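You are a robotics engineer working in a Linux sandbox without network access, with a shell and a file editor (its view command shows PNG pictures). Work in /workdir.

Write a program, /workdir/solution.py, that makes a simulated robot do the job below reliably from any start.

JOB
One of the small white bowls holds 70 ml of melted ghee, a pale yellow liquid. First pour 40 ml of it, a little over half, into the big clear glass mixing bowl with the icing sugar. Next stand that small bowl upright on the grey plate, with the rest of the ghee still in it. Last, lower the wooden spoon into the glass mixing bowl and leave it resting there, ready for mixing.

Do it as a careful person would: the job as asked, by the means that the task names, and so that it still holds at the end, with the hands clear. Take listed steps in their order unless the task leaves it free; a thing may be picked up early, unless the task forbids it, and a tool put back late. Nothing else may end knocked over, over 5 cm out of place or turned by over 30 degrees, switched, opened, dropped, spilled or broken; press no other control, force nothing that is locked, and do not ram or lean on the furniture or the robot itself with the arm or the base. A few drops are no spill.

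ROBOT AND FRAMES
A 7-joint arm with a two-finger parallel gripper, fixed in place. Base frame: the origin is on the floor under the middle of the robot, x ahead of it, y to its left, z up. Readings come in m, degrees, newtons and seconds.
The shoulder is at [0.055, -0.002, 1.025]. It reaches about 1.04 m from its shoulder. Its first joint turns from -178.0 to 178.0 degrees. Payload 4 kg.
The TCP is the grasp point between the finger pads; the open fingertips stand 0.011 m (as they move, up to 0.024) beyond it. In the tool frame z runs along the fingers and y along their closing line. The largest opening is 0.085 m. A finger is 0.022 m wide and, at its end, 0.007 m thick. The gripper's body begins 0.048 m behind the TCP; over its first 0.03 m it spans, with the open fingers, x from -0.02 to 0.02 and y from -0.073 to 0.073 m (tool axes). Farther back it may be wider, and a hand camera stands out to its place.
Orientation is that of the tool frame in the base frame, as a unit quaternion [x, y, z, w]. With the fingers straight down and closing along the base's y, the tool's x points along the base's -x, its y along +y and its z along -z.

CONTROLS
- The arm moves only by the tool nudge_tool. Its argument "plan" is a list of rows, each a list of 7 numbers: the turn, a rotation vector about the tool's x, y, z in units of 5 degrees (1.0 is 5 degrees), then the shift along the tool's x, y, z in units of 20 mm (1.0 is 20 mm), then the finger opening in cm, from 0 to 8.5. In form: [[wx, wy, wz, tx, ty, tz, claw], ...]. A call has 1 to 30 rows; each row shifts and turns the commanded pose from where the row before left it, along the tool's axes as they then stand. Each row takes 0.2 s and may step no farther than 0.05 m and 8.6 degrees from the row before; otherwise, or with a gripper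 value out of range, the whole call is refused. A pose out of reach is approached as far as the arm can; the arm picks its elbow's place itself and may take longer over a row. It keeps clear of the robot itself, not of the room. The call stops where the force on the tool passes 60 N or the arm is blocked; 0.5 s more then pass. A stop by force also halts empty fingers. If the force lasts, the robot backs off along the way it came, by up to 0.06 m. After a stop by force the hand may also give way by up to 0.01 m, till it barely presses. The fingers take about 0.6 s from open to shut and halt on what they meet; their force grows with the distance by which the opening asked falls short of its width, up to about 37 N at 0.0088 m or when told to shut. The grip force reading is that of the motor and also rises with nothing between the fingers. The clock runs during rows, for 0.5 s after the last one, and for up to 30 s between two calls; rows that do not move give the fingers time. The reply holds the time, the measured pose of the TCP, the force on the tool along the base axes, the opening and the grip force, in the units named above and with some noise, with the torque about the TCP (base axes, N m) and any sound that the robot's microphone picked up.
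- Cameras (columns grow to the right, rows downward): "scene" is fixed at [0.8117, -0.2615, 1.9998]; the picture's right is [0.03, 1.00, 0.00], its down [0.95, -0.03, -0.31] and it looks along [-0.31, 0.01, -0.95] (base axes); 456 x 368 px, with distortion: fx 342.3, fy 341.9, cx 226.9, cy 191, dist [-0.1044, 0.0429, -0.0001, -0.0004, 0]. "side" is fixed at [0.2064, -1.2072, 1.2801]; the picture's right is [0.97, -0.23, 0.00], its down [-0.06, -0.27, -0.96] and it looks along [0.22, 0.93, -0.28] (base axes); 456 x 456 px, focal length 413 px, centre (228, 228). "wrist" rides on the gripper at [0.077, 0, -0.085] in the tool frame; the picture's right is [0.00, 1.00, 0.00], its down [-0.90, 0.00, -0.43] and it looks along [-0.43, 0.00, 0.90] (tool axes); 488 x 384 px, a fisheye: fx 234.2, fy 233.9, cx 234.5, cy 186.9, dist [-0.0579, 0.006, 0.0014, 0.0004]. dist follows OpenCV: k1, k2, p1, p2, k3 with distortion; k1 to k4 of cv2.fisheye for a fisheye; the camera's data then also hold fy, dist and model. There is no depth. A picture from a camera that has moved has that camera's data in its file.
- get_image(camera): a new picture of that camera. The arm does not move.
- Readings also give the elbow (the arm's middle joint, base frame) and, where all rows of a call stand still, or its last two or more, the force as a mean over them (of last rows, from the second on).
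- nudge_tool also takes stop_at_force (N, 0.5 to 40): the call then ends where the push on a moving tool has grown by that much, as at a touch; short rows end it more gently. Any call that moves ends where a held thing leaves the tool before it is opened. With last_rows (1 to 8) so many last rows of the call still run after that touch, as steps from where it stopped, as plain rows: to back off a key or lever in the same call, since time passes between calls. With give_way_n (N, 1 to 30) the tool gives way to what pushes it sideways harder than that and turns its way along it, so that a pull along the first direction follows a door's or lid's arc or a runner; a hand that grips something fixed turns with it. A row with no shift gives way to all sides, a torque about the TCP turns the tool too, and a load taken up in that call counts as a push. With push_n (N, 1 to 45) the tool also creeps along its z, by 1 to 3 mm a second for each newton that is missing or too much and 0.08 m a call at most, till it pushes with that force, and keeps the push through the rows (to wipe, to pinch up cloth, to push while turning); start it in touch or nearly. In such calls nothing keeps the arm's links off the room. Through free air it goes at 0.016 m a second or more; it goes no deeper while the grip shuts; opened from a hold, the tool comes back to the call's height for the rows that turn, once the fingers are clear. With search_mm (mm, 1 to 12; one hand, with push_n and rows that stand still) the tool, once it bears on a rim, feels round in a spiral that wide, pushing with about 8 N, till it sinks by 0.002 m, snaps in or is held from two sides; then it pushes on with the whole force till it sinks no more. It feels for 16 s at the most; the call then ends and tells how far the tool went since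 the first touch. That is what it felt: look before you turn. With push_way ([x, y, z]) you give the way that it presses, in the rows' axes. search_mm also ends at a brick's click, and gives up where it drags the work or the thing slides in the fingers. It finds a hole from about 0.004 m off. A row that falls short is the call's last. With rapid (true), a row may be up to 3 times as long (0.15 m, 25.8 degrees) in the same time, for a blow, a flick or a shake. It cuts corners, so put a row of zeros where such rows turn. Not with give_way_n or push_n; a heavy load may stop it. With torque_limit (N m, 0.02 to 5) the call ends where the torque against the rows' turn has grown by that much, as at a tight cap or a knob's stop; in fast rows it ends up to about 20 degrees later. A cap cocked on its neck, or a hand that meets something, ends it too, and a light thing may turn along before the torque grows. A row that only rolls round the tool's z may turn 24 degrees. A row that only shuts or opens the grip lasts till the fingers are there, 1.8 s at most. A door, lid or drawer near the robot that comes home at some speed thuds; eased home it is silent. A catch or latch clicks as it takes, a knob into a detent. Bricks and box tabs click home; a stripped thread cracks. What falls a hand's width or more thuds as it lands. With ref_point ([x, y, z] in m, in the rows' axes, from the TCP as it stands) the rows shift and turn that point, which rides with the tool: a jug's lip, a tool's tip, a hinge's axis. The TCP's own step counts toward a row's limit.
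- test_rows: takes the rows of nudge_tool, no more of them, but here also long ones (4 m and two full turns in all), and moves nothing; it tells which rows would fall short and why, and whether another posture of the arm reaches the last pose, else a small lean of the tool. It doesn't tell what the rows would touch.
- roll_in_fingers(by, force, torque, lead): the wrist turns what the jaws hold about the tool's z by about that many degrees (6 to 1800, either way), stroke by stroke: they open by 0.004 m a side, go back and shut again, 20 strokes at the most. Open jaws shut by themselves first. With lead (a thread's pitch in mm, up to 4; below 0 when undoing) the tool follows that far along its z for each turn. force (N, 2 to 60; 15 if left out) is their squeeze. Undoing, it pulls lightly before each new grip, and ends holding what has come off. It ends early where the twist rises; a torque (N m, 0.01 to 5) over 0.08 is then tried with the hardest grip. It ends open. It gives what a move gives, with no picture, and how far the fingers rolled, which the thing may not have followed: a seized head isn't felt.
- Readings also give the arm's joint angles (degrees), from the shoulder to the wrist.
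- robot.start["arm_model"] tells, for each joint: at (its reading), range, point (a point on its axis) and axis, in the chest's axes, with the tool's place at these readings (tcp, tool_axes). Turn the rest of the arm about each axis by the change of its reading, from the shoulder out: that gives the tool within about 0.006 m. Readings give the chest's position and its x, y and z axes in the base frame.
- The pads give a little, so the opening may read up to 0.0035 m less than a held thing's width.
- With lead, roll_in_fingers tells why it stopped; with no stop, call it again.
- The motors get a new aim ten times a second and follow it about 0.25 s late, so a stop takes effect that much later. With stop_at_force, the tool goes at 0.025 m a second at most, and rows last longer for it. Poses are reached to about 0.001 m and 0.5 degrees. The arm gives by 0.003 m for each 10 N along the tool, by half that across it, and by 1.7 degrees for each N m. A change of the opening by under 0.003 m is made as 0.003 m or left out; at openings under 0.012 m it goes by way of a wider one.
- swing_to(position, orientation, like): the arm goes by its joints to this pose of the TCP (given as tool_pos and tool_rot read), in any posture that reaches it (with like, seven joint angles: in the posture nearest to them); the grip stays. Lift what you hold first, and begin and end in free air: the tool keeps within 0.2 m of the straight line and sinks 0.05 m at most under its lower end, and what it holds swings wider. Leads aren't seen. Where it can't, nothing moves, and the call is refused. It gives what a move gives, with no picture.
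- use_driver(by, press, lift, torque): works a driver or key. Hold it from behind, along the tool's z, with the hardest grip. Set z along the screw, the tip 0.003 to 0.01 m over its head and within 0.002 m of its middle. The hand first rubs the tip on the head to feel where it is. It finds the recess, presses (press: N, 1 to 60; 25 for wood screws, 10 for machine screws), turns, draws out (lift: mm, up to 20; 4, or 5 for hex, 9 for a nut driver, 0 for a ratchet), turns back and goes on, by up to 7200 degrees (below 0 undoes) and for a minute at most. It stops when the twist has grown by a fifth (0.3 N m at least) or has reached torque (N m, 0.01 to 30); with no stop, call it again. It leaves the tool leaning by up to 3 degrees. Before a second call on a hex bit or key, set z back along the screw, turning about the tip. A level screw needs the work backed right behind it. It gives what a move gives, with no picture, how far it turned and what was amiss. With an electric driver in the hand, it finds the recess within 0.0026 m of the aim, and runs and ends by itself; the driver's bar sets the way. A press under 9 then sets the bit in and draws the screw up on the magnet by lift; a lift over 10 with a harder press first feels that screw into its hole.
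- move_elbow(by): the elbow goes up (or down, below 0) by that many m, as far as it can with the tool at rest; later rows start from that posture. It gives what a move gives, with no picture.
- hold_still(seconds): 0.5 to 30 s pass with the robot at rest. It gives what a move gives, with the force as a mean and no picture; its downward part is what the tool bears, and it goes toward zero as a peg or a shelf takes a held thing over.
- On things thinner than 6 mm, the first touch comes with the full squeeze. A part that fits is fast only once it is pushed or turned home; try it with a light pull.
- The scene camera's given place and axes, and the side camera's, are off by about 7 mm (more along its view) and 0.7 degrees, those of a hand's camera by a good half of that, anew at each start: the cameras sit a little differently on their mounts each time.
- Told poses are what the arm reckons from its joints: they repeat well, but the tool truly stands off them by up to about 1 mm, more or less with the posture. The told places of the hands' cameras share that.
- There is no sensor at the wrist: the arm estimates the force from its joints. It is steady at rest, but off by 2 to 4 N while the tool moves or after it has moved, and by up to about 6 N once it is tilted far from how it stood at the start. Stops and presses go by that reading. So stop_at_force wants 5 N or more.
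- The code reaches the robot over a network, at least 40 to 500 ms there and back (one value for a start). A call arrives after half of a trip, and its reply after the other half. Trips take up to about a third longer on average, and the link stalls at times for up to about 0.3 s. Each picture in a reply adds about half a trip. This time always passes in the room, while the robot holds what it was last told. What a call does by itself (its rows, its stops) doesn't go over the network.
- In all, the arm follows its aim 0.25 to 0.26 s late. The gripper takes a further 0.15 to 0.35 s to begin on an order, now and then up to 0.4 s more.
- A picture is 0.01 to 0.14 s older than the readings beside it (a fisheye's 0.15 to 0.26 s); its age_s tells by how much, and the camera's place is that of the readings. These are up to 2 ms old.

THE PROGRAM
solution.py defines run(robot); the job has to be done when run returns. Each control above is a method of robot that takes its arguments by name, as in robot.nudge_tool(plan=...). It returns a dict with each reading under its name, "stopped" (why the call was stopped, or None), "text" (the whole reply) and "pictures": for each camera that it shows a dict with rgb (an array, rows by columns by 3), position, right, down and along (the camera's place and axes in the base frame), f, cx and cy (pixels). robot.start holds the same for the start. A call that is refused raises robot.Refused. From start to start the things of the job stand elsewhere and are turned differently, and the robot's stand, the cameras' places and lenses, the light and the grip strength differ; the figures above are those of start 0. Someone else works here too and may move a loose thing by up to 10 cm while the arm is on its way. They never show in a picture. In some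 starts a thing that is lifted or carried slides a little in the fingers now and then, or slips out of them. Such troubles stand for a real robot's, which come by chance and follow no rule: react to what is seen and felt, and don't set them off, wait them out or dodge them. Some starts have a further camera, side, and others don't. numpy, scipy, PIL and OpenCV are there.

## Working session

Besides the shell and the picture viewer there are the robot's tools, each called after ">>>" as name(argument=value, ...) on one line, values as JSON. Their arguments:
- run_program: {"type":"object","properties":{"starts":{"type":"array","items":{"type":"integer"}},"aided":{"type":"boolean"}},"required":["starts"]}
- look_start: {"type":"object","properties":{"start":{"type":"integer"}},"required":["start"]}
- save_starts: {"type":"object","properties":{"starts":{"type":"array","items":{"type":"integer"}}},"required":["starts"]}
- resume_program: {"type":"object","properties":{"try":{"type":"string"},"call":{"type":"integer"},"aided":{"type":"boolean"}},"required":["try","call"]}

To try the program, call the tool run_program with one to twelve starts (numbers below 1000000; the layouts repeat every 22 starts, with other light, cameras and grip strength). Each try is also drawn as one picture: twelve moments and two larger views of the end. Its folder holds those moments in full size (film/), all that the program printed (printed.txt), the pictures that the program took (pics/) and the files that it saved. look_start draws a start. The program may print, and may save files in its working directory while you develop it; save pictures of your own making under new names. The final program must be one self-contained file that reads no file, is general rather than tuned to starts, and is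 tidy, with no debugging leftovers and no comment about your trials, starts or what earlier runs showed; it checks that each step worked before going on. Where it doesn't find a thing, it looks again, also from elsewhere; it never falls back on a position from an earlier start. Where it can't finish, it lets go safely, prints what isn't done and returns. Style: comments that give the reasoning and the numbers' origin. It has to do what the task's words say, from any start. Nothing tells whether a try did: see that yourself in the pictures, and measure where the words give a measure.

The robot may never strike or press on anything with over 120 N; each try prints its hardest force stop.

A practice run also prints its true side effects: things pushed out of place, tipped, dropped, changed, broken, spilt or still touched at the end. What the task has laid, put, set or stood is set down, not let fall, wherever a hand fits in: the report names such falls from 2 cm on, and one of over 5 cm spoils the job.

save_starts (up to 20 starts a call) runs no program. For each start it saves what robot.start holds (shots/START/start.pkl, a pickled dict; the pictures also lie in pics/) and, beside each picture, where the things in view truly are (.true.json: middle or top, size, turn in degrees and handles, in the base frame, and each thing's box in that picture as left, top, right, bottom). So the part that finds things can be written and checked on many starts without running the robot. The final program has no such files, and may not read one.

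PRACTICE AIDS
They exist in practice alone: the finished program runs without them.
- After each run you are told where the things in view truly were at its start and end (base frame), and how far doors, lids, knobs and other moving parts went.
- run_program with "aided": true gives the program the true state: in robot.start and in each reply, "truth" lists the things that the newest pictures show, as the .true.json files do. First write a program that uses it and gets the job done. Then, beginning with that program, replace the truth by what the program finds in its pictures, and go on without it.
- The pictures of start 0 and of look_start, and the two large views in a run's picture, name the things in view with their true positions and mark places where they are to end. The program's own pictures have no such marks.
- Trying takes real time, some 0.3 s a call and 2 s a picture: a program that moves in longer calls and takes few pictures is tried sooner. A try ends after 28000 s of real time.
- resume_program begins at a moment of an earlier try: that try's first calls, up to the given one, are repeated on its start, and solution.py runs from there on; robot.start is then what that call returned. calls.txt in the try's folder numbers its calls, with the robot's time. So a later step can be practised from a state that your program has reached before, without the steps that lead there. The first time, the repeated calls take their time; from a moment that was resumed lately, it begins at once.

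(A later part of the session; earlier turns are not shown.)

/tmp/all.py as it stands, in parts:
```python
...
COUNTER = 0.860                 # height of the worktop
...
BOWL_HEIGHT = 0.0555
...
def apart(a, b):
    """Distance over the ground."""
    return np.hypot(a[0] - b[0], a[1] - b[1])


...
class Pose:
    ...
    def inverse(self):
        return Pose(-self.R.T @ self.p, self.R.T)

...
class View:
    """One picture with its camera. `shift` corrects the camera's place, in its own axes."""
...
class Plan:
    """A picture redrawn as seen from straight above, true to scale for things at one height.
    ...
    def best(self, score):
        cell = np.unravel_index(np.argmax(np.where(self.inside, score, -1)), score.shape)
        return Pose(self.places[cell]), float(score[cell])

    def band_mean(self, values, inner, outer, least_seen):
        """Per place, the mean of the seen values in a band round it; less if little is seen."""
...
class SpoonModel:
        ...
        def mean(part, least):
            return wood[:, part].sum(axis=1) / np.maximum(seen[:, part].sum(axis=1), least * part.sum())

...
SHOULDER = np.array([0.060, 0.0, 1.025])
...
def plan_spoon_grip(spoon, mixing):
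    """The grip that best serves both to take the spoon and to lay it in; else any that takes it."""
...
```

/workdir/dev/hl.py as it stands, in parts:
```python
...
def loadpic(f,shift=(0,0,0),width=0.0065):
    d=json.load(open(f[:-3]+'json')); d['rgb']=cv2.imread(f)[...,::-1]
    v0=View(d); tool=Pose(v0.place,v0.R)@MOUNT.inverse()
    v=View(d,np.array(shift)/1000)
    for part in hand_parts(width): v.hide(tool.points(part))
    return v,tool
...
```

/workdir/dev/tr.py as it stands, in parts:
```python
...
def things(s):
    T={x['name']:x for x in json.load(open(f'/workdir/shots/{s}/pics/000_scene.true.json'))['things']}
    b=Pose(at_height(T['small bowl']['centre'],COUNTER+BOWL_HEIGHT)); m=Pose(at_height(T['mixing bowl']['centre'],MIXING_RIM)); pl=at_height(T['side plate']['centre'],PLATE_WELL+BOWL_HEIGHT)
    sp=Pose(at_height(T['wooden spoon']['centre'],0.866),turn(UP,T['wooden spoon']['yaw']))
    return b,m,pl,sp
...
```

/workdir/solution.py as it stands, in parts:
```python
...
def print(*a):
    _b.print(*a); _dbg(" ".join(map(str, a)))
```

```bash
cd /workdir; cat src/c_bowl.py; cat dev/mont.py 2>/dev/null || cat mont.py; ls; ls dev; cat dev/hl.py
```

```text
BowlFit = namedtuple("BowlFit", "pose depth score")


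def ml_at(depth):
    return np.interp(depth, GHEE_DEPTH, GHEE_ML)


def depth_of(ml):
    return np.interp(-ml, -GHEE_ML, GHEE_DEPTH)


def tilt_to_keep(ml):
    return np.interp(-ml, -POUR_LEFT_ML, POUR_TILT)


class BowlModel:
    """The small bowl's rim and the ghee's shoreline, as they would look from one camera.

    A trial v has seven numbers: a shift and a turn of the expected pose, in the axes of
    `pivot` and about its origin, and a change of the ghee's depth. Trials come in rows.
    """

    SPOKES = spokes(90)

    def __init__(self, view, expected, depth, pivot):
        self.view, self.expected, self.depth, self.pivot = view, expected, depth, pivot

    def poses(self, v):
        return nudged(self.expected, self.pivot, v)

    def rim(self, v, grow=0.0):
        middles, axes = self.poses(v)
        return middles[:, None] + (BOWL_EDGE_RADIUS + grow) * self.SPOKES @ axes.transpose(0, 2, 1)

    def shore(self, v, grow=0.0):
        # The surface stays level: its middle hangs under the point where the normals of
        # the wall meet the bowl's axis.
        middles, axes = self.poses(v)
        depth = self.depth + v[:, 6:]
        radius, above, below = (np.interp(depth + d, GHEE_DEPTH, GHEE_RADIUS) for d in (0, -0.002, 0.002))
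        hang = radius * (above - below) / 0.004
        centres = middles - axes[:, :, 2] * (depth - hang) - UP * hang
        return centres[:, None] + (radius + grow)[:, None] * self.SPOKES

    def in_the_open(self, v):
        """Which points of the shoreline show well clear of the near rim."""
        middles, axes = self.poses(v)
        sight, normal = self.shore(v) - self.view.place, axes[:, None, :, 2]
        share = ((middles - self.view.place)[:, None] * normal).sum(axis=2) / (sight * normal).sum(axis=2)
        crossing = self.view.place + sight * share[..., None]
        return np.linalg.norm(crossing - middles[:, None], axis=2) < BOWL_EDGE_RADIUS - 0.003


def edge_near(image, pixels, outward, reach, blur):
    """The outward rise within `reach` pixels of each point: its place and slope.

    Of two that are alike it takes the outer one: the ghee's meniscus may mirror the wall.
    """
    step, margin = 0.25, 16
    offsets = np.arange(-reach / step - margin, reach / step + margin + 1) * step
    profiles = sample(image, pixels[:, None] + offsets[None, :, None] * outward[:, None])
    slopes = gaussian_filter1d(profiles, blur / step, axis=1, order=1) / step
    before, here, after = (slopes[:, margin + k:k - margin] for k in (-1, 0, 1))
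    steepest = here.max(axis=1, keepdims=True)
    peaks = (here == steepest) | (here > before) & (here >= after) & (here > 0.4 * steepest)
    peak = np.argmax(peaks * np.arange(1, peaks.shape[1] + 1), axis=1)
    before, top, after = (slope[np.arange(len(peak)), peak] for slope in (before, here, after))
    between = np.clip(0.5 * (before - after) / np.minimum(before - 2 * top + after, -1e-9), -1, 1)
    return pixels + (offsets[margin + peak] + between * step)[:, None] * outward, top


def fit_bowl(view, expected, depth, pivot, spread):
    """The small bowl's pose and the ghee's depth from a close picture; `spread` is each number's doubt.

    The rim alone fixes where the bowl is, for the ghee may sway. The shoreline then tells the depth.
    """
    model, spread = BowlModel(view, expected, depth, pivot), np.array(spread, float)
    red, _, blue = np.moveaxis(view.rgb + 10, -1, 0)
    # Per line: its points, where it shows, what rises outward across it and by how much.
    # The red channel is blind to the ghee's glow on the wall, the blue one keenest to it.
    lines = [(model.rim, lambda v: True, np.log(red), 0.08),
             (model.shore, model.in_the_open, np.log(blue * blue / red), 0.3)]

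    def shares_matched(v, width):
        shares = []
        for points, shows, image, rise in lines:
            inner, outer = (view.project(points(v, grow)) for grow in (-width, width))
            counted = shows(v) & view.sees(inner) & view.sees(outer)
            match = np.clip((sample(image, outer) - sample(image, inner)) / rise, 0, 1)
            shares.append((match * counted).sum(axis=1) / np.maximum(counted.sum(axis=1), 25))
        return np.array(shares)

    def settled(v, points, shows, image, free, reach, blur):
        """The trial with its `free` numbers changed, so that the line lies on its edge."""
        pixels = view.project(points(v[None])[0])
        along = np.roll(pixels, -1, axis=0) - np.roll(pixels, 1, axis=0)
        outward = unit(along[:, ::-1] * [1, -1])
        outward *= np.sign(np.sum(outward * (pixels - pixels.mean(axis=0))))
        found, slope = edge_near(image, pixels, outward, reach, blur)
        keep = shows & view.sees(pixels) & (slope > 2)

        def trial(u):
            changed = v.copy()
            changed[free] = u * spread[free]
            return changed

        def misfit(u):
            off = ((view.project(points(trial(u)[None])[0]) - found) * outward).sum(axis=1)
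            return np.concatenate([off[keep], 0.7 * u])

        return trial(least_squares(misfit, v[free] / spread[free], loss="cauchy", f_scale=0.6).x)

    # Coarsely first, with an ever finer comb; then each line to a fraction of a pixel.
    v = best_trial([lambda trials, width=width: shares_matched(trials, width).sum(axis=0)
                    for width in (0.003, 0.0025, 0.002, 0.0015, 0.0015)], spread, 600)
    is_depth = np.arange(7) == 6
    # The rim is rounded, so its edge is as soft as if blurred by 0.0008.
    blur = 0.0008 * view.focal[0] / np.linalg.norm(expected.p - view.place)
    for reach in (3, 2, 2):
        v = settled(v, model.rim, True, red, ~is_depth & (spread > 0), reach, blur)
    for reach in (5, 4, 3):
        v = settled(v, model.shore, model.in_the_open(v[None])[0], blue, is_depth, reach, 0.6)
    middles, axes = model.poses(v[None])
    rim, shore = shares_matched(v[None], 0.0015)[0, 0], shares_matched(v[None], 0.003)[1, 0]
    # A lamp mirrored in the ghee can hide the shoreline; the expected depth then stands.
    return BowlFit(Pose(middles[0], axes[0]), depth + (v[6] if shore > 0.5 else 0), (2 * rim + shore) / 3)


import sys,pickle,cv2,numpy as np
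def load(f):
    if f.endswith('.png'): return cv2.imread(f)
    d=pickle.load(open(f,'rb')); return list(d['pictures'].values())[0]['rgb'][...,::-1].copy()
if __name__=='__main__':
    cols=int(sys.argv[1]); sc=float(sys.argv[2]); ims=[]
    for f in sys.argv[3:]:
        im=load(f); im=cv2.resize(im,None,fx=sc,fy=sc,interpolation=cv2.INTER_CUBIC); cv2.putText(im,f[-22:],(3,14),0,0.45,(0,255,0),1); ims.append(im)
    H=max(i.shape[0] for i in ims);W=max(i.shape[1] for i in ims)
    ims=[cv2.copyMakeBorder(i,0,H-i.shape[0],0,W-i.shape[1],0) for i in ims]
    while len(ims)%cols: ims.append(np.zeros_like(ims[0]))
    cv2.imwrite('/workdir/view/a.png',np.vstack([np.hstack(ims[i:i+cols]) for i in range(0,len(ims),cols)]))
build.sh
dev
pics
runs
shots
solution.py
src
src_012
start0
view
c_bowl_v1.py
crop.py
e1.py
e2.py
e3.py
e4.py
e5.py
hl.py
lib0.py
mont.py
prof.npy
t1.py
t2.py
t3.py
tb.py
tf.py
th.py
th2.py
th3.py
th4.py
th5.py
th6.py
th7.py
tm.py
tp.py
tq.py
tr.py
ts.py
tu.py
tv.py
tw.py
x_spoon.py
x_weigh.py
import sys,pickle,json,glob,time,re
exec(''.join(open(f'/workdir/src/{n}.py').read() for n in ('a_base','b_vision','c_bowl','d_arm','e_plans')))
np.set_printoptions(suppress=True,linewidth=200,precision=1)
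_s=pickle.load(open('/workdir/shots/3/start.pkl','rb'))
def _mount(s):
    t=Pose(s['tool_pos'],Rotation.from_quat(s['tool_rot']).as_matrix()); v=View(s['pictures']['wrist'])
    return t.inverse()@Pose(v.place,v.R)
MOUNT=_mount(_s)
def loadpic(f,shift=(0,0,0),width=0.0065):
    d=json.load(open(f[:-3]+'json')); d['rgb']=cv2.imread(f)[...,::-1]
    v0=View(d); tool=Pose(v0.place,v0.R)@MOUNT.inverse()
    v=View(d,np.array(shift)/1000)
    for part in hand_parts(width): v.hide(tool.points(part))
    return v,tool
def crop(v,c,S=3.0,n=480,dim=True):
    x0,y0=int(c[0])-n/S/2,int(c[1])-n/S/2
    im=v.rgb.astype(np.uint8).copy()
    if dim: im[v.usable==0]=im[v.usable==0]//2+np.array([0,0,60],np.uint8)
    im=cv2.warpAffine(im,np.float32([[S,0,-x0*S],[0,S,-y0*S]]),(n,n),flags=cv2.INTER_CUBIC)
    return im,lambda q:tuple(int(a) for a in np.round((q-[x0,y0])*S))
def save(ims,cols=3):
    ims=list(ims)
    while len(ims)%cols: ims.append(np.zeros_like(ims[0]))
    cv2.imwrite('/workdir/view/a.png',np.vstack([np.hstack(ims[i:i+cols]) for i in range(0,len(ims),cols)])[...,::-1])
class Plot:
    COL=[(255,0,0),(0,160,0),(0,0,255),(200,120,0),(160,0,200),(0,170,170),(0,0,0),(255,120,160),(120,120,120),(120,80,0),(120,200,0),(0,100,160)]
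    def __init__(s,xr,yr,w=720,h=440,xs=30,ys=1):
        s.im=np.full((h,w,3),255,np.uint8); s.xr,s.yr,s.w,s.h,s.n=xr,yr,w,h,0
        for x in np.arange(np.ceil(xr[0]/xs)*xs,xr[1],xs): cv2.line(s.im,s.px(x,yr[0]),s.px(x,yr[1]),(220,)*3); cv2.putText(s.im,'%g'%x,s.px(x,yr[0]),0,.4,(0,0,0))
        for y in np.arange(np.ceil(yr[0]/ys)*ys,yr[1],ys): cv2.line(s.im,s.px(xr[0],y),s.px(xr[1],y),(220,)*3); cv2.putText(s.im,'%g'%y,s.px(xr[0],y),0,.4,(0,0,0))
    def px(s,x,y): return int((x-s.xr[0])/(s.xr[1]-s.xr[0])*(s.w-1)),int((s.yr[1]-y)/(s.yr[1]-s.yr[0])*(s.h-1))
    def plot(s,x,y,label=''):
        c=s.COL[s.n%12]; s.n+=1
        cv2.polylines(s.im,[np.array([s.px(a,b) for a,b in zip(x,y)])],False,c,1,cv2.LINE_AA); cv2.putText(s.im,label,(s.w-110,13*s.n),0,.4,c)
```

```bash
cd /workdir; ls runs/015_start30/pics | head -70; sed -n 70,125p runs/015_start30/calls.txt | cut -c1-220
```

```text
000_scene.json
000_scene.png
000_side.json
000_side.png
000_wrist.json
000_wrist.png
003_wrist.json
003_wrist.png
005_wrist.json
005_wrist.png
008_wrist.json
008_wrist.png
010_wrist.json
010_wrist.png
013_wrist.json
013_wrist.png
016_wrist.json
016_wrist.png
018_wrist.json
018_wrist.png
021_wrist.json
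021_wrist.png
023_wrist.json
023_wrist.png
027_wrist.json
027_wrist.png
030_wrist.json
030_wrist.png
040_wrist.json
040_wrist.png
043_wrist.json
043_wrist.png
047_wrist.json
047_wrist.png
056_wrist.json
056_wrist.png
060_wrist.json
060_wrist.png
069_wrist.json
069_wrist.png
084_wrist.json
084_wrist.png
087_wrist.json
087_wrist.png
089_wrist.json
089_wrist.png
090_scene.json
090_scene.png
092_wrist.json
092_wrist.png
093_scene.json
093_scene.png
101_wrist.json
101_wrist.png
104_wrist.json
104_wrist.png
106_wrist.json
106_wrist.png
107_scene.json
107_scene.png
109_wrist.json
109_wrist.png
110_scene.json
110_scene.png
118_wrist.json
118_wrist.png
120_wrist.json
120_wrist.png
123_wrist.json
123_wrist.png
70 120.0 s swing_to
71 120.1 s get_image
72 120.2 s get_image
73 122.9 s swing_to
74 123.0 s get_image
75 123.1 s get_image
76 127.5 s nudge_tool
77 129.1 s hold_still
78 129.9 s nudge_tool
79 130.7 s nudge_tool
80 134.4 s swing_to
81 134.5 s get_image
82 138.0 s swing_to
83 138.1 s get_image
84 139.5 s swing_to
85 139.6 s get_image
86 139.8 s get_image
87 142.4 s swing_to
88 142.5 s get_image
89 142.7 s get_image
90 147.0 s nudge_tool
91 148.6 s hold_still
92 149.4 s nudge_tool
93 150.2 s nudge_tool
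94 153.9 s swing_to
95 154.0 s get_image
96 157.6 s swing_to
97 157.7 s get_image
98 159.1 s swing_to
99 159.2 s get_image
100 159.4 s get_image
101 162.0 s swing_to
102 162.1 s get_image
103 162.3 s get_image
104 166.6 s nudge_tool
105 168.2 s hold_still
106 169.0 s nudge_tool
107 169.8 s nudge_tool
108 173.5 s swing_to
109 173.6 s get_image
110 177.0 s swing_to
111 177.1 s get_image
112 178.7 s swing_to
113 178.8 s get_image
114 178.9 s get_image
115 181.6 s swing_to
116 181.7 s get_image
117 181.8 s get_image
118 186.2 s nudge_tool
119 187.8 s hold_still
120 188.6 s nudge_tool
121 189.4 s nudge_tool
122 193.1 s swing_to
123 193.2 s get_image
124 196.6 s swing_to
125 196.7 s get_image
```

```bash
cd /workdir; ls runs/015_start30/pics | grep png | sed -n 20,34p | tr '\n' ' '; python dev/mont.py 3 1 runs/015_start30/pics/{069_wrist,084_wrist,087_wrist,089_wrist,090_scene,092_wrist}.png; cat runs/015_start28/debug.txt; sed -n 60,78p runs/015_start30/calls.txt
```

```text
069_wrist.png 084_wrist.png 087_wrist.png 089_wrist.png 090_scene.png 092_wrist.png 093_scene.png 101_wrist.png 104_wrist.png 106_wrist.png 107_scene.png 109_wrist.png 110_scene.png 118_wrist.png 120_wrist.png #spot mixing bowl 0.83 [ 638. -452.]
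#spot bowl of ghee 0.88 [ 814. -225.]
#spot plate 0.99 [ 346. -140.]
#spot bowl of ghee 0.96 [ 835. -225.]
#examine shift [-1.66673074  5.6617055   1.9194776 ] ml [np.float64(69.46272278447486), np.float64(72.26959167450708)]
#standing 0.93 ml 69.4 [ 0.2 -0.2 -1.2]
#standing 0.92 ml 70.3 [ 0.1  0.6 -1.7]
#bowl overlap 18.3 tilt 1.4 ml 63.8 score 0.97 w 0.0059 [-0.8 43.2 18.9]
#bowl overlap 19.6 tilt 0.2 ml 64.1 score 0.98 w 0.0059 [-0.6 43.2 17.4]
#bowl overlap 19.6 tilt 0.6 ml 65.6 score 1.00 w 0.0059 [-0.8 43.2 17.3]
#bowl overlap 18.6 tilt 1.2 ml 60.5 score 0.99 w 0.0055 [-0.7 43.2 18.3]
#bowl overlap 18.1 tilt 0.8 ml 64.5 score 1.00 w 0.0055 [-1.4 43.2 18.4]
#spot mixing bowl 0.82 [ 650. -448.]
#bowl overlap 17.7 tilt 1.0 ml 35.7 score 0.98 w 0.0055 [-1.3 43.2 18.8]
#tilt 47.9 aim 37.5 after 41.0 misread 1.3 keep 30.9
#bowl overlap 17.8 tilt 0.4 ml 36.1 score 0.97 w 0.0055 [-1.2 43.2 18.8]
#spot mixing bowl 0.86 [ 650. -448.]
#bowl overlap 17.2 tilt 4.2 ml 26.1 score 1.00 w 0.0047 [-0.8 43.2 19. ]
#bowl overlap 16.8 tilt 0.6 ml 25.3 score 1.00 w 0.0047 [-0.8 43.2 19.4]
#tilt 52.1 aim 30.9 after 30.1 misread 1.2 keep 30.9
Poured about 41 ml of ghee; 30 ml are left.
Could not yet stand the small bowl on the plate: the bowl has slid too far for the way to the plate.
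#set down True gap -2.6
#spot plate 1.00 [ 354. -136.]
#spot bowl of ghee 0.50 [ 830. -219.]
#spot bowl of ghee 0.48 [ 830. -219.]
#spot bowl of ghee 0.46 [ 830. -219.]
#spot bowl of ghee 0.40 [ 817. -228.]
#spot bowl of ghee 0.38 [ 830. -221.]
#spot bowl of ghee 0.41 [ 817. -228.]
#spot bowl of ghee 0.28 [ 833. -218.]
#spot bowl of ghee 0.41 [ 817. -228.]
#spot bowl of ghee 0.18 [ 214. -685.]
#spot bowl of ghee 0.41 [ 817. -228.]
#spot bowl of ghee 0.07 [671. -46.]
#spot bowl of ghee 0.41 [ 817. -228.]
Could not yet stand the small bowl on the plate: the bowl of ghee was not found.
#spot plate 1.00 [ 354. -136.]
#spot bowl of ghee 0.52 [ 830. -219.]
#spot bowl of ghee 0.49 [ 830. -219.]
#spot bowl of ghee 0.46 [ 830. -219.]
#spot bowl of ghee 0.41 [ 817. -228.]
#spot bowl of ghee 0.38 [ 830. -221.]
#spot bowl of ghee 0.41 [ 817. -228.]
#spot bowl of ghee 0.27 [ 833. -218.]
#spot bowl of ghee 0.41 [ 817. -228.]
#spot bowl of ghee 0.20 [ 214. -685.]
#spot bowl of ghee 0.41 [ 817. -228.]
#spot bowl of ghee 0.06 [671. -46.]
#spot bowl of ghee 0.41 [ 817. -228.]
Could not yet stand the small bowl on the plate: the bowl of ghee was not found.
#spot plate 1.00 [ 354. -136.]
#spot bowl of ghee 0.46 [ 830. -219.]
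#spot bowl of ghee 0.52 [ 830. -219.]
#spot bowl of ghee 0.52 [ 830. -219.]
#spot bowl of ghee 0.51 [ 830. -219.]
#examine shift [-1.85128491  5.49154985  1.42757593] ml [np.float64(29.27795631337402), np.float64(31.23348777665091)]
#standing 0.97 ml 27.5 [ 1.1 -2.  -3.4]
#standing 0.94 ml 27.3 [ 1.2 -1.1 -3.3]
#bowl overlap 23.2 tilt 1.6 ml 25.7 score 0.99 w 0.0062 [ 0.  43.2 13.7]
#bowl overlap 20.8 tilt 0.2 ml 25.0 score 0.99 w 0.0062 [-0.3 43.2 16.2]
#bowl overlap 21.6 tilt 0.6 ml 27.2 score 0.98 w 0.0059 [-0.3 43.2 15.2]
#bowl overlap 21.2 tilt 0.6 ml 24.7 score 0.98 w 0.0059 [-0.7 43.2 15.7]
#bowl overlap 21.2 tilt 0.4 ml 26.7 score 0.98 w 0.0059 [-0.7 43.2 15.6]
#bowl overlap 21.9 tilt 0.3 ml 26.8 score 1.00 w 0.0059 [-1.  43.2 14.7]
#bowl overlap 20.2 tilt 1.4 ml 23.8 score 0.98 w 0.0059 [-1.3 43.2 16.6]
#spot plate 1.00 [ 354. -136.]
#set down True gap -4.5
#bowl overlap 22.1 tilt 0.8 ml 25.0 score 1.00 w 0.0062 [-0.6 43.2 14.7]
#spot plate 1.00 [ 354. -140.]
#standing 0.98 ml 30.1 [4.2 0.4 0.9]
#spot plate 1.00 [ 354. -136.]
The small bowl stands on the plate.
#spot mixing bowl 0.76 [ 650. -448.]
#spoon in 0.01
#spot wooden spoon 0.61 [ 253. -674.]
#spot wooden spoon 0.68 [ 263. -675.]
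#spoon lying 0.58 0.5 along -9
#spoon lying 0.54 0.2 along -12
Could not yet lay the spoon into the mixing bowl: stopped in row 4: the held thing left the tool; the commanded pose is now the measured one.
#spot mixing bowl 0.80 [ 650. -448.]
#spoon in 0.00
#spot wooden spoon 0.69 [ 253. -686.]
#spoon lying 0.59 0.9 along -9
#spoon lying 0.57 0.6 along 0
Could not yet lay the spoon into the mixing bowl: stopped in row 3: the held thing left the tool; the commanded pose is now the measured one.
#spot mixing bowl 0.79 [ 650. -448.]
#spoon in 0.00
#spot wooden spoon 0.66 [ 251. -690.]
#spoon lying 0.59 0.6 along -9
#spoon lying 0.53 0.9 along -9
#spot mixing bowl 0.68 [ 634. -448.]
#spoon down True [-1.  0.  5.] lean -15
#spot mixing bowl 0.74 [ 646. -448.]
#spoon in 0.77
The spoon rests in the mixing bowl.
60 104.1 s nudge_tool
61 105.3 s nudge_tool
62 106.8 s nudge_tool
63 107.6 s nudge_tool
64 109.4 s nudge_tool
65 111.0 s nudge_tool
66 114.9 s swing_to
67 115.0 s get_image
68 118.5 s swing_to
69 118.6 s get_image
70 120.0 s swing_to
71 120.1 s get_image
72 120.2 s get_image
73 122.9 s swing_to
74 123.0 s get_image
75 123.1 s get_image
76 127.5 s nudge_tool
77 129.1 s hold_still
78 129.9 s nudge_tool
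```

View /workdir/view/a.png

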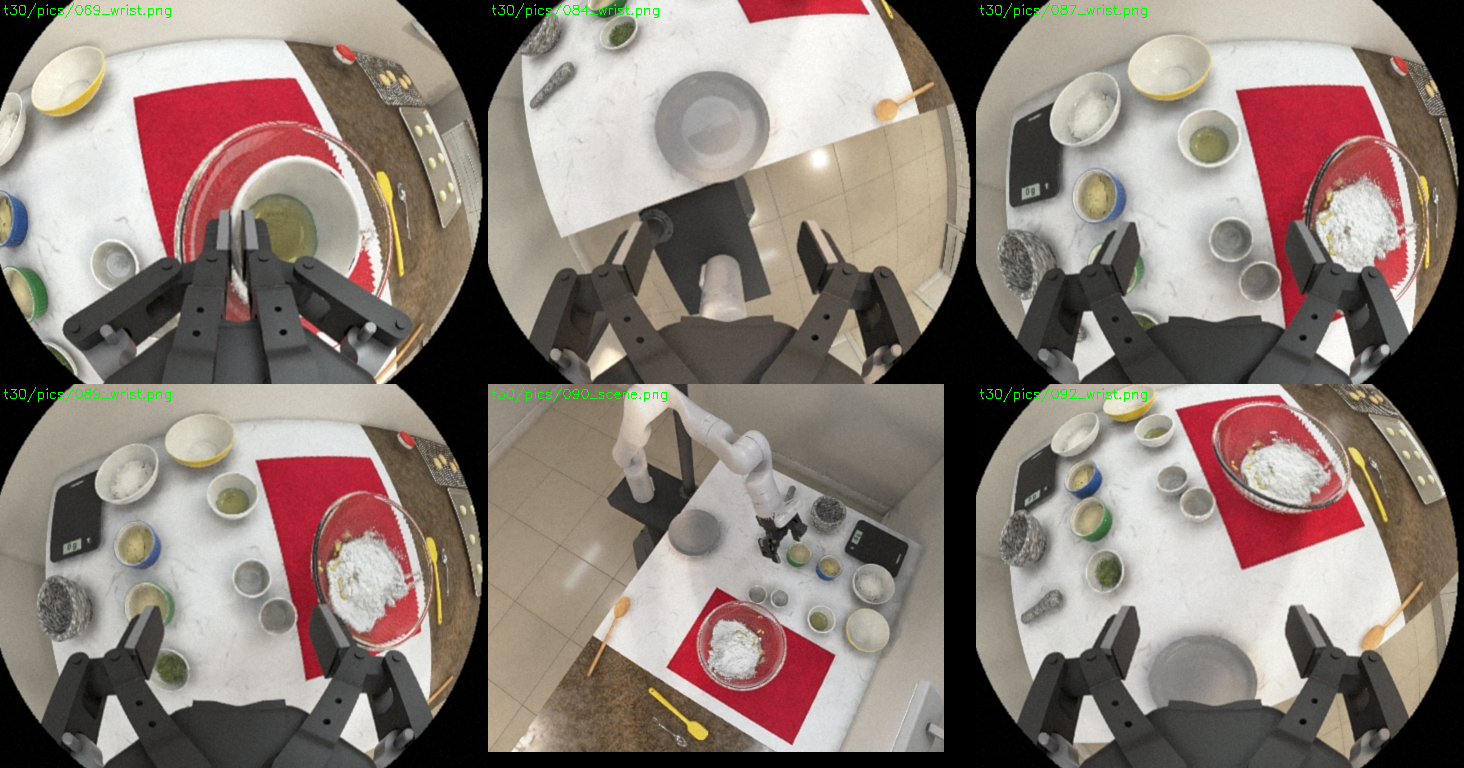

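```bash
cd /workdir; cat dev/tv.py; cat dev/tr.py; for s in runs/015_start*; do echo $s $(grep -c . $s/printed.txt) $(grep "spot bowl" $s/debug.txt | awk '{print $5}' | tr '\n' ' ' | cut -c1-100); done; for s in runs/01[234]_start*; do  echo $s $(grep "spot bowl" $s/debug.txt | awk '{print $5}' | tr '\n' ' ' | cut -c1-100); done
```

```text
import sys,pickle,json,glob,time,re
sys.path.insert(0,'/workdir/dev')
exec(open('/workdir/src/a_base.py').read()+open('/workdir/src/b_vision.py').read()+open('/workdir/src/d_arm.py').read())
np.set_printoptions(suppress=True,linewidth=200,precision=3)
F={'mixing bowl':find_mixing_bowl,'side plate':find_plate,'small bowl':find_ghee,'wooden spoon':find_spoon}
def res(n,r,t):
    p=r[0].p if isinstance(r[0],Pose) else r[0]
    s=f"{n[:5]} {r[1]:.2f} e{apart(p,t['centre'])*1000:4.0f}"
    if n=="wooden spoon": s+=f" a{(bearing(r[0].R[:,0])-t['yaw']+180)%360-180:5.1f}"
    return s
if __name__=='__main__':
  names=[n for n in F if n[:2] in sys.argv[1]]
  out=[]
  for s in range(60):
    d=pickle.load(open(f'/workdir/shots/{s}/start.pkl','rb')); T={x['name']:x for x in json.load(open(f'/workdir/shots/{s}/pics/000_scene.true.json'))['things']}
    v=View(d['pictures']['scene']); t0=time.time()
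    out.append(f'{s:2d} '+' | '.join(res(n,F[n](v,[0.35,0],0.9),T[n]) for n in names)+f' {time.time()-t0:.1f}s')
  for i in range(30): print(out[i],'  ||  ',out[i+30])
exec(open('/workdir/dev/hl.py').read())
def things(s):
    T={x['name']:x for x in json.load(open(f'/workdir/shots/{s}/pics/000_scene.true.json'))['things']}
    b=Pose(at_height(T['small bowl']['centre'],COUNTER+BOWL_HEIGHT)); m=Pose(at_height(T['mixing bowl']['centre'],MIXING_RIM)); pl=at_height(T['side plate']['centre'],PLATE_WELL+BOWL_HEIGHT)
    sp=Pose(at_height(T['wooden spoon']['centre'],0.866),turn(UP,T['wooden spoon']['yaw']))
    return b,m,pl,sp
if __name__=='__main__':
  for s in range(22):
    b,m,pl,sp=things(s)
    tool=plan_pinch(b,0.0235,m,MIXING_BOWL); held=bowl_in_hand(tool,b); o=f'{s:2d} r {apart(m.p,SHOULDER):.2f} lean {angle_between(tool.R[:,2],-UP):.0f}: '
    for a in (-8,-4,0,4,8,12):
        h=Pose([0,0,0.015],turn(Y,a))@Pose([0,0,-0.015+0.003*(a!=0)])@held
        r=plan_pour(h,m,0.12)
        o+=f' | {a}: '+('none' if r is None else f'{apart(r.p+0.056*r.R[:,0],m.p)*1000:.0f} yaw {yaw_of(r):.0f} lean {angle_between((r@h.inverse()).R[:,2],-UP):.0f}')
    print(o)
runs/015_start25 6 1.00 0.97 0.52 0.54
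runs/015_start28 8 0.88 0.96 0.50 0.48 0.46 0.40 0.38 0.41 0.28 0.41 0.18 0.41 0.07 0.41 0.52 0.49 0.46 0.41 0.38 0.41
runs/015_start29 4 0.35 0.94 0.94
runs/015_start30 17 0.98 0.96 0.44 0.47 0.47 0.45 0.48 0.45 0.45 0.48 0.46 0.48 0.43 0.46 0.48 0.47 0.48 0.44 0.46 0.47
runs/015_start31 5 0.94 0.98 0.57 0.57
runs/015_start32 3 0.91 0.92
runs/015_start34 3 1.00 0.97
runs/015_start35 4 0.87 0.98
runs/015_start37 4 0.55 0.98
runs/015_start39 3 1.00 0.97
runs/015_start41 3 0.98 0.95
runs/015_start42 3 0.99 0.95
runs/012_start10
runs/012_start12
runs/012_start13
runs/012_start14
runs/012_start17
runs/012_start19
runs/012_start20
runs/012_start4
runs/012_start5
runs/012_start6
runs/012_start7
runs/012_start8
runs/013_start12
runs/013_start19
runs/013_start5
runs/014_start0
runs/014_start1
runs/014_start11
runs/014_start15
runs/014_start16
runs/014_start18
runs/014_start2
runs/014_start20
runs/014_start21
runs/014_start4
runs/014_start5
runs/014_start9grep: runs/012_start10/debug.txt: No such file or directory
grep: runs/012_start12/debug.txt: No such file or directory
grep: runs/012_start13/debug.txt: No such file or directory
grep: runs/012_start14/debug.txt: No such file or directory
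grep: runs/012_start17/debug.txt: No such file or directory
grep: runs/012_start19/debug.txt: No such file or directory
grep: runs/012_start20/debug.txt: No such file or directory
grep: runs/012_start4/debug.txt: No such file or directory
grep: runs/012_start5/debug.txt: No such file or directory
grep: runs/012_start6/debug.txt: No such file or directory
grep: runs/012_start7/debug.txt: No such file or directory
grep: runs/012_start8/debug.txt: No such file or directory
grep: runs/013_start12/debug.txt: No such file or directory
grep: runs/013_start19/debug.txt: No such file or directory
grep: runs/013_start5/debug.txt: No such file or directory
grep: runs/014_start0/debug.txt: No such file or directory
grep: runs/014_start1/debug.txt: No such file or directory
grep: runs/014_start11/debug.txt: No such file or directory
grep: runs/014_start15/debug.txt: No such file or directory
grep: runs/014_start16/debug.txt: No such file or directory
grep: runs/014_start18/debug.txt: No such file or directory
grep: runs/014_start2/debug.txt: No such file or directory
grep: runs/014_start20/debug.txt: No such file or directory
grep: runs/014_start21/debug.txt: No such file or directory
grep: runs/014_start4/debug.txt: No such file or directory
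grep: runs/014_start5/debug.txt: No such file or directory
grep: runs/014_start9/debug.txt: No such file or directory
```

```bash
cd /workdir; cat > dev/tg.py <<'EOF'
exec(open('/workdir/dev/hl.py').read())
np.set_printoptions(precision=2)
def load(f):
    if 'wrist' in f: return loadpic(f,width=0.085)[0]
    d=json.load(open(f[:-3]+'json')); d['rgb']=cv2.imread(f)[...,::-1]; return View(d)
if __name__=='__main__':
  for f,xy in [('runs/015_start30/pics/087_wrist.png',(.222,.889)),('runs/015_start30/pics/092_wrist.png',(.222,.889)),('runs/015_start30/pics/090_scene.png',(.241,.87)),('runs/015_start30/pics/000_scene.png',(.241,.87)),('runs/015_start30/pics/003_wrist.png',(.229,.888))]:
    v=load(f)
    for dep in (0.025,0.034):
        plan=Plan(v,COUNTER+BOWL_HEIGHT-dep,np.array([*xy,0]),0.03,0.05,0.003)
        red,green,blue=np.moveaxis(plan.rgb+0.02,-1,0)
        yel,rd=np.log(green/blue),np.log(red/green)
        c,_=plan.best(plan.band_mean(yel,0,0.027,0.7))
        r=np.linalg.norm(plan.places-c.p,axis=2)
        print(f[-14:],dep,c.p[:2]*1000)
        for n,a in (('yel',yel),('green',green),('red',rd)): print('  ',n,np.array([a[(r>=k)&(r<k+.005)].mean() for k in np.arange(0,.05,.005)]))
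EOF
python dev/tg.py
```

```text
/087_wrist.png 0.025 [225. 886.]
   yel [0.38 0.38 0.38 0.37 0.31 0.21 0.08 0.05 0.04 0.04]
   green [0.61 0.6  0.59 0.6  0.6  0.58 0.74 0.8  0.8  0.82]
   red [ 0.03  0.03  0.03  0.03  0.01 -0.01 -0.01  0.01  0.01  0.01]
/087_wrist.png 0.034 [225. 889.]
   yel [0.38 0.38 0.38 0.37 0.32 0.23 0.1  0.05 0.04 0.04]
   green [0.61 0.6  0.6  0.6  0.6  0.58 0.72 0.81 0.79 0.81]
   red [ 0.03  0.03  0.03  0.03  0.01 -0.01 -0.01  0.01  0.01  0.01]
/092_wrist.png 0.025 [222. 889.]
   yel [0.34 0.33 0.3  0.24 0.14 0.08 0.05 0.05 0.04 0.04]
   green [0.58 0.58 0.58 0.62 0.69 0.77 0.81 0.82 0.82 0.81]
   red [0.03 0.02 0.02 0.01 0.01 0.   0.01 0.01 0.01 0.01]
/092_wrist.png 0.034 [225. 895.]
   yel [0.38 0.36 0.33 0.24 0.14 0.08 0.05 0.04 0.04 0.04]
   green [0.57 0.56 0.55 0.6  0.71 0.78 0.8  0.82 0.82 0.8 ]
   red [0.04 0.03 0.02 0.01 0.   0.01 0.01 0.01 0.01 0.01]
/090_scene.png 0.025 [241. 873.]
   yel [0.39 0.4  0.4  0.37 0.32 0.22 0.1  0.04 0.03 0.02]
   green [0.58 0.57 0.56 0.57 0.57 0.56 0.71 0.84 0.82 0.82]
   red [ 0.03  0.03  0.02  0.02 -0.   -0.02 -0.02 -0.01 -0.01 -0.01]
/090_scene.png 0.034 [238. 873.]
   yel [0.39 0.4  0.4  0.38 0.32 0.23 0.1  0.04 0.03 0.02]
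   green [0.59 0.57 0.56 0.57 0.57 0.56 0.7  0.84 0.82 0.82]
   red [ 0.03  0.03  0.02  0.02 -0.   -0.02 -0.02 -0.01 -0.01 -0.01]
/000_scene.png 0.025 [241. 870.]
   yel [0.68 0.68 0.68 0.65 0.6  0.49 0.3  0.13 0.05 0.03]
   green [0.53 0.51 0.51 0.52 0.51 0.51 0.57 0.73 0.82 0.83]
   red [ 0.1   0.1   0.1   0.08  0.07  0.05  0.02  0.   -0.   -0.  ]
/000_scene.png 0.034 [238. 870.]
   yel [0.68 0.68 0.68 0.65 0.6  0.49 0.3  0.14 0.06 0.03]
   green [0.53 0.51 0.51 0.52 0.51 0.51 0.59 0.72 0.8  0.82]
   red [ 0.1   0.1   0.09  0.08  0.07  0.05  0.02  0.01 -0.   -0.  ]
/003_wrist.png 0.025 [226. 888.]
   yel [0.6  0.6  0.6  0.59 0.55 0.46 0.31 0.12 0.05 0.04]
   green [0.53 0.53 0.54 0.55 0.55 0.55 0.58 0.75 0.78 0.79]
   red [0.09 0.1  0.1  0.1  0.09 0.06 0.03 0.01 0.01 0.01]
/003_wrist.png 0.034 [226. 891.]
   yel [0.6  0.6  0.6  0.59 0.56 0.48 0.33 0.15 0.06 0.04]
   green [0.53 0.53 0.54 0.55 0.55 0.54 0.58 0.72 0.76 0.78]
   red [0.09 0.1  0.1  0.1  0.09 0.07 0.03 0.01 0.01 0.01]
```

```bash
cd /workdir; grep -l "left the tool" runs/*/printed.txt; grep -H "left the tool\|slipped" runs/*/printed.txt | cut -c1-200; ls runs/015_start28 runs/015_start28/film; diff src_012/e_plans.py src/e_plans.py | head -120
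```

```text
runs/012_start5/printed.txt
runs/013_start19/printed.txt
runs/015_start25/printed.txt
runs/015_start28/printed.txt
runs/015_start29/printed.txt
runs/015_start35/printed.txt
runs/015_start37/printed.txt
runs/012_start5/printed.txt:Could not yet lay the spoon into the mixing bowl: stopped in row 3: the held thing left the tool; the commanded pose is now the measured one.
runs/012_start5/printed.txt:Could not yet lay the spoon into the mixing bowl: stopped in row 3: the held thing left the tool; the commanded pose is now the measured one.
runs/012_start5/printed.txt:Could not yet lay the spoon into the mixing bowl: stopped in row 6: the held thing left the tool; the commanded pose is now the measured one.
runs/012_start5/printed.txt:Could not yet lay the spoon into the mixing bowl: stopped in row 3: the held thing left the tool; the commanded pose is now the measured one.
runs/013_start19/printed.txt:trouble stopped in row 3: the held thing left the tool; the commanded pose is now the measured one 0.0
runs/013_start5/printed.txt:trouble the spoon slipped out of the fingers 0.0023
runs/015_start25/printed.txt:Could not yet lay the spoon into the mixing bowl: stopped in row 4: the held thing left the tool; the commanded pose is now the measured one.
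runs/015_start25/printed.txt:Could not yet lay the spoon into the mixing bowl: stopped in row 4: the held thing left the tool; the commanded pose is now the measured one.
runs/015_start28/printed.txt:Could not yet lay the spoon into the mixing bowl: stopped in row 4: the held thing left the tool; the commanded pose is now the measured one.
runs/015_start28/printed.txt:Could not yet lay the spoon into the mixing bowl: stopped in row 3: the held thing left the tool; the commanded pose is now the measured one.
runs/015_start29/printed.txt:Could not yet lay the spoon into the mixing bowl: stopped in row 6: the held thing left the tool; the commanded pose is now the measured one.
runs/015_start35/printed.txt:Could not yet lay the spoon into the mixing bowl: stopped in row 4: the held thing left the tool; the commanded pose is now the measured one.
runs/015_start37/printed.txt:Could not yet lay the spoon into the mixing bowl: stopped in row 3: the held thing left the tool; the commanded pose is now the measured one.
runs/015_start28:
calls.txt
debug.txt
film
film.png
pics
printed.txt
solution.py

runs/015_start28/film:
00_0s.png
01_26s.png
02_55s.png
03_78s.png
04_103s.png
05_127s.png
06_157s.png
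07_178s.png
08_216s.png
09_271s.png
10_345s.png
11_426s.png
79,80c79,83
<     """The most upright pinch that reaches, for that one holds best against the bowl's weight."""
<     for lean in range(22, 50, 3):
---
>     """The most upright pinch that reaches, for that one holds best against the bowl's weight.
> 
>     If it can, it leaves reach to spare: each degree that the bowl slides round costs 0.007.
>     """
>     for most_inward, lean in itertools.product((0.01, 0.025, 0.045), range(22, 50, 3)):
86c89
<                 and (next_place != MIXING_BOWL or plan_pour(held, mixing, 0.045))):
---
>                 and (next_place != MIXING_BOWL or plan_pour(held, mixing, most_inward))):
104c107,108
< SPOON_CARRY_HEIGHT = 1.10       # of its lowest point: 0.12 over the mixing bowl
---
> SPOON_CARRY_HEIGHT = 1.05       # of its lowest point: the head may droop by 0.07 over the mixing bowl
> SPOON_ENTRY_HEIGHT = 1.00       # likewise, for the last look before it goes in
107a112
> Rest = namedtuple("Rest", "awkward side roll")
121,122c126,128
<     # The fingertips stay 0.0015 over the worktop, with the handle through their last 0.008.
<     place = at_height(along * X - 0.016 * z, corner + 0.0015 - SPOON_HANDLE_RADIUS)
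---
>     # The handle is so low that the fingertips must graze the worktop to get round it. Aimed
>     # 0.0015 into it, they press with about 3 N. The handle runs through their last 0.008.
>     place = at_height(along * X - 0.016 * z, corner - 0.0015 - SPOON_HANDLE_RADIUS)
138,139c144,145
< def clears_glass(tool, mixing):
<     """Whether the hand keeps 0.01 off the glass and over the sugar, which is 0.925 high."""
---
> def hand_and_glass(tool, mixing):
>     """For each outer point of the hand: its height, and how far it is outside the mixing bowl's glass."""
141d146
<     radius = np.linalg.norm(points[:, :2] - mixing.p[:2], axis=1)
143c148
<     return np.all(((points[:, 2] > MIXING_RIM + 0.01) | (radius < wall - 0.01)) & (points[:, 2] > 0.935))
---
>     return points[:, 2], np.linalg.norm(points[:, :2] - mixing.p[:2], axis=1) - wall
147c152
<     """The best way to lay the spoon in with this grip, as (awkwardness, spoon pose), or None.
---
>     """The easiest way to lay the spoon in with this grip, or None.
152,158c157,165
<     for awkward, side, roll in sorted(((roll / 20) ** 2 + ((side - 180) / 90) ** 4, side, roll) for side, roll in ways):
<         spoon = resting(mixing, side, roll)
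<         tool = spoon @ held.inverse()
<         entry = spoon_aloft(tool, held, MIXING_RIM + 0.025)
<         if (reachable(tool, tool + UP * 0.03, entry, spoon_aloft(tool, held, SPOON_CARRY_HEIGHT))
<                 and apart(entry.p, tool.p) < 0.07 and clears_glass(tool, mixing)):
<             return awkward, spoon, side, roll
---
>     for rest in sorted(Rest((roll / 20) ** 2 + ((side - 180) / 90) ** 4, side, roll) for side, roll in ways):
>         tool = resting(mixing, rest.side, rest.roll) @ held.inverse()
>         entry = spoon_aloft(tool, held, SPOON_ENTRY_HEIGHT)
>         if not reachable(tool, tool + UP * 0.03, entry, spoon_aloft(tool, held, SPOON_CARRY_HEIGHT)):
>             continue
>         # The hand keeps 0.01 off the glass and over the sugar, which is 0.925 high.
>         height, outside = hand_and_glass(tool, mixing)
>         if apart(entry.p, tool.p) < 0.07 and np.all((height > MIXING_RIM + 0.01) | (outside < -0.01) & (height > 0.935)):
>             return rest
162,163c169,170
< def plan_spoon_grip(spoon, mixing):
<     """The grip that reaches both the spoon and the mixing bowl most easily.
---
> def spoon_grips(spoon, mixing):
>     """The grips that reach the lying spoon, as (awkwardness, tool pose), the easiest first.
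165c172
<     Best is a slight pen grip near the middle, with the camera on the side of the head.
---
>     Easiest is a slight pen grip near the middle, with the camera on the side of the head.
168,171c175,190
<     best = (np.inf, None)
<     for awkward, *grip in sorted((((a + 0.035) / 0.04) ** 2 + ((lean - 10) / 25) ** 2 + 3 * flip, a, lean, flip)
<                                  for a, lean, flip in grips):
<         if awkward >= best[0]:
---
>     for awkward, *grip in sorted((((along + 0.035) / 0.04) ** 2 + ((lean - 10) / 25) ** 2 + 3 * flipped,
>                                   along, lean, flipped) for along, lean, flipped in grips):
>         tool = spoon @ spoon_grip(*grip)
>         height, outside = hand_and_glass(tool, mixing)
>         if (reachable(tool, tool + UP * 0.07, spoon_aloft(tool, tool.inverse() @ spoon, SPOON_CARRY_HEIGHT))
>                 and tool.points(HAND_BULK)[:, 2].min() > COUNTER + 0.04
>                 and np.all((height > MIXING_RIM + 0.01) | (outside > 0.04))):
>             yield awkward, tool
> 
> 
> def plan_spoon_grip(spoon, mixing):
>     """The grip that best serves both to take the spoon and to lay it in; else any that takes it."""
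>     least, best = np.inf, None
>     farther = mixing + 0.008 * outward(mixing.p)        # two sightings may differ by that
>     for awkward, tool in spoon_grips(spoon, mixing):
>         if awkward >= least:
173,180c192,198
<         held = spoon_grip(*grip).inverse()
<         tool = spoon @ held.inverse()
<         if (reachable(tool, tool + UP * 0.07, drawn_in(tool + UP * 0.16), spoon_aloft(tool, held, SPOON_CARRY_HEIGHT))
<                 and tool.points(HAND_BULK)[:, 2].min() > COUNTER + 0.04 and (rest := plan_rest(held, mixing))):
<             best = min(best, (awkward + rest[0], tool), key=lambda b: b[0])
<     if best[1] is None:
<         raise Trouble("the spoon can't be brought to the mixing bowl within the arm's reach")
<     return best[1]
---
>         rest = plan_rest(tool.inverse() @ spoon, farther)
>         awkward += rest.awkward if rest else 100
>         if awkward < least:
>             least, best = awkward, tool
>     if best is None:
>         raise Trouble("the spoon is out of reach")
>     return best
```

```bash
cd /workdir; tail -75 runs/015_start28/calls.txt | cut -c1-100 | paste - - - ; ls runs/015_start28/pics | grep png | tail -22 | tr '\n' ' '; cat dev/x_spoon.py
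```

```text
134 242.4 s get_image	135 244.5 s nudge_tool	136 247.7 s nudge_tool
137 248.2 s get_image	138 250.3 s nudge_tool	139 252.2 s nudge_tool
140 254.1 s nudge_tool	141 254.6 s get_image	142 256.6 s nudge_tool
143 260.3 s swing_to	144 260.9 s get_image	145 264.7 s swing_to
146 265.9 s nudge_tool	147 266.5 s get_image	148 269.6 s nudge_tool
149 271.1 s nudge_tool	150 279.6 s swing_to	151 281.7 s nudge_tool
152 282.2 s get_image	153 284.0 s nudge_tool	154 286.8 s nudge_tool
155 287.2 s get_image	156 289.7 s nudge_tool	157 291.3 s nudge_tool
158 293.0 s nudge_tool	159 294.9 s hold_still	160 296.8 s nudge_tool
161 298.4 s nudge_tool	162 299.9 s nudge_tool	163 308.3 s swing_to
164 308.8 s get_image	165 312.2 s swing_to	166 313.5 s nudge_tool
167 313.9 s get_image	168 316.5 s nudge_tool	169 318.1 s nudge_tool
170 326.6 s swing_to	171 328.8 s nudge_tool	172 329.2 s get_image
173 331.1 s nudge_tool	174 334.3 s nudge_tool	175 334.9 s get_image
176 337.3 s nudge_tool	177 339.1 s nudge_tool	178 341.1 s hold_still
179 342.6 s nudge_tool	180 344.8 s nudge_tool	181 347.0 s nudge_tool
182 355.3 s swing_to	183 355.7 s get_image	184 359.3 s swing_to
185 360.4 s nudge_tool	186 361.0 s get_image	187 363.5 s nudge_tool
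188 365.1 s nudge_tool	189 373.4 s swing_to	190 375.3 s nudge_tool
191 375.9 s get_image	192 377.9 s nudge_tool	193 381.6 s nudge_tool
194 382.1 s get_image	195 384.1 s nudge_tool	196 386.4 s nudge_tool
197 388.9 s nudge_tool	198 396.2 s nudge_tool	199 402.4 s nudge_tool
200 404.0 s nudge_tool	201 404.6 s get_image	202 410.5 s nudge_tool
203 414.1 s nudge_tool	204 415.8 s nudge_tool	205 417.4 s nudge_tool
206 419.5 s nudge_tool	207 424.6 s swing_to	208 425.1 s get_image
146_wrist.png 148_wrist.png 152_wrist.png 154_wrist.png 156_wrist.png 159_wrist.png 162_wrist.png 166_wrist.png 170_wrist.png 173_wrist.png 179_wrist.png 183_wrist.png 193_wrist.png 196_wrist.png 202_wrist.png 205_wrist.png 214_wrist.png 217_wrist.png 223_wrist.png 226_wrist.png 234_wrist.png 242_wrist.png 

def run(robot):
    np.set_printoptions(suppress=True, precision=1, linewidth=200)
    cook = Cook(robot); arm = cook.arm
    last = {}
    note = arm.note
    def note2(r):
        last['r'] = r
        return note(r)
    arm.note = note2
    cook.know(MIXING_BOWL, GHEE)
    cook.examine_bowl()
    def truth():
        r = robot.get_image(camera='scene')
        r2 = robot.get_image(camera='wrist')
        T = {t['name']: t for t in r['truth'] + r2['truth']} if isinstance(r['truth'], list) else {t['name']: t for t in r['truth']['things'] + r2['truth']['things']}
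        return T.get('wooden spoon')
    cook.look_at(MIXING_BOWL, 0.3)
    for extra in (0, -0.0015, -0.003, 0, -0.0015):
      try:
        arm.opening = 0.085
        cook.look_at(SPOON, 0.28)
        spoon = cook.where[SPOON]
        tool = plan_spoon_grip(spoon, cook.where[MIXING_BOWL])
        held = tool.inverse() @ spoon
        arm.set_opening(SPOON_OPENING)
        arm.swing(tool + UP * 0.05)
        spoon, score = SpoonModel(arm.hand_view()).fit(spoon, spoon, [0.005, 0.005, 0, 0, 0, 1.5])
        t = truth(); print('--- extra', extra, 'lean', np.degrees(np.arcsin(held.inverse().R[0, 2])).round(), 'lying err', (np.array(t['centre']) - spoon.p) * 1000, t['yaw'], bearing(spoon.R[:, 0]))
        tool = spoon @ held.inverse() + UP * extra
        arm.follow([tool + UP * 0.015], step=0.02)
        print('above', last['r']['ft_force'])
        print('touch', arm.follow([tool], step=0.005, touch=8), (arm.pose.p - tool.p) * 1000, last['r']['ft_force'])
        arm.set_opening(0); arm.wait(0.5)
        print('shut', arm.width, (arm.pose.p - tool.p) * 1000, last['r']['ft_force'], last['r']['grasp_force'])
        if arm.width < 0.008: raise Trouble('missed')
        cook.holding, cook.held, cook.taken_from = SPOON, arm.pose.inverse() @ spoon, spoon
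        held0 = cook.held
        for h in (0.04, 0.03):
            arm.follow([drawn_in(arm.pose + UP * h)], step=0.015)
            cook.check_spoon(); t = truth()
            print('   true-nominal', (np.array(t['centre']) - (arm.pose @ held0).p) * 1000, 'tilt', t['tilt'], t['foot_top_z'], 'w', arm.width)
        arm.follow([tool + UP * 0.02]); arm.follow([tool], step=0.005, touch=8)
        cook.holding = None
        arm.set_opening(SPOON_OPENING)
      except Trouble as e:
        print('trouble', e, arm.width); cook.holding = None; cook.recover()
    arm.rise()
```

```bash
cd /workdir; for s in runs/015_start*; do echo $s drops $(grep -c "left the tool" $s/printed.txt) $(grep "spoon down" $s/debug.txt); done; cat > dev/tx.py <<'EOF'
exec(open('/workdir/dev/tr.py').read().split("if __name__")[0])
for s in range(22):
    b,m,pl,sp=things(s)
    tool=plan_spoon_grip(sp,m); g=sp.inverse()@tool
    print(s,'lean %.0f'%np.degrees(np.arcsin(g.R[0,2])),'along %.0f'%((g.p+0.016*g.R[:,2])[0]*1000),'flip',g.R[0,0]<0, 'r %.2f'%apart(sp.p,SHOULDER))
T={x['name']:x for x in json.load(open(f'/workdir/shots/28/pics/000_scene.true.json'))['things']}
print(T['wooden spoon'])
EOF
python dev/tx.py; python dev/mont.py 3 1 runs/015_start28/pics/{179,183,193,202,205,214}_wrist.png
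```

```text
runs/015_start25 drops 2 #spoon down True [-0. -0. 4.] lean -20
runs/015_start28 drops 2 #spoon down True [-1. 0. 5.] lean -15
runs/015_start29 drops 1 #spoon down True [-1. -0. 4.] lean 35
runs/015_start30 drops 0
runs/015_start31 drops 0 #spoon down True [3. 4. 4.] lean 0
runs/015_start32 drops 0 #spoon down True [1. 1. 3.] lean 5
runs/015_start34 drops 0 #spoon down True [ 3. 4. 10.] lean 5
runs/015_start35 drops 1 #spoon down True [1. 1. 3.] lean -15
runs/015_start37 drops 1 #spoon down True [1. 0. 1.] lean -40 #spoon down True [ 0. -0. 3.] lean 5
runs/015_start39 drops 0 #spoon down True [2. 1. 6.] lean -10
runs/015_start41 drops 0 #spoon down True [ 1. -1. 4.] lean 40
runs/015_start42 drops 0 #spoon down True [-0. -0. 5.] lean 40
0 lean 10 along -35 flip False r 0.54
1 lean -5 along -35 flip False r 0.62
2 lean 40 along -35 flip False r 0.58
3 lean -15 along -35 flip False r 0.21
4 lean -5 along -35 flip False r 0.27
5 lean 15 along -35 flip False r 0.40
6 lean -10 along -15 flip False r 0.70
7 lean 35 along -35 flip False r 0.28
8 lean -5 along -35 flip False r 0.65
9 lean 0 along -35 flip False r 0.64
10 lean 5 along -35 flip False r 0.26
11 lean -15 along -35 flip False r 0.43
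12 lean 5 along -35 flip False r 0.59
13 lean -15 along -35 flip False r 0.72
14 lean 0 along -35 flip False r 0.64
15 lean -40 along -15 flip True r 0.76
16 lean 35 along -35 flip False r 0.69
17 lean -10 along -15 flip False r 0.71
18 lean -5 along -15 flip False r 0.25
19 lean 40 along -35 flip False r 0.65
20 lean 40 along -55 flip False r 0.24
21 lean 35 along -55 flip False r 0.61
{'name': 'wooden spoon', 'centre': [0.263, -0.673, 0.868], 'size': [0.299, 0.048, 0.016], 'yaw': 71.0, 'tilt': 0, 'foot_top_z': [0.86, 0.876], 'handles': [[0.243, -0.729, 0.866]], 'box': [166, 234, 201, 324]}
```

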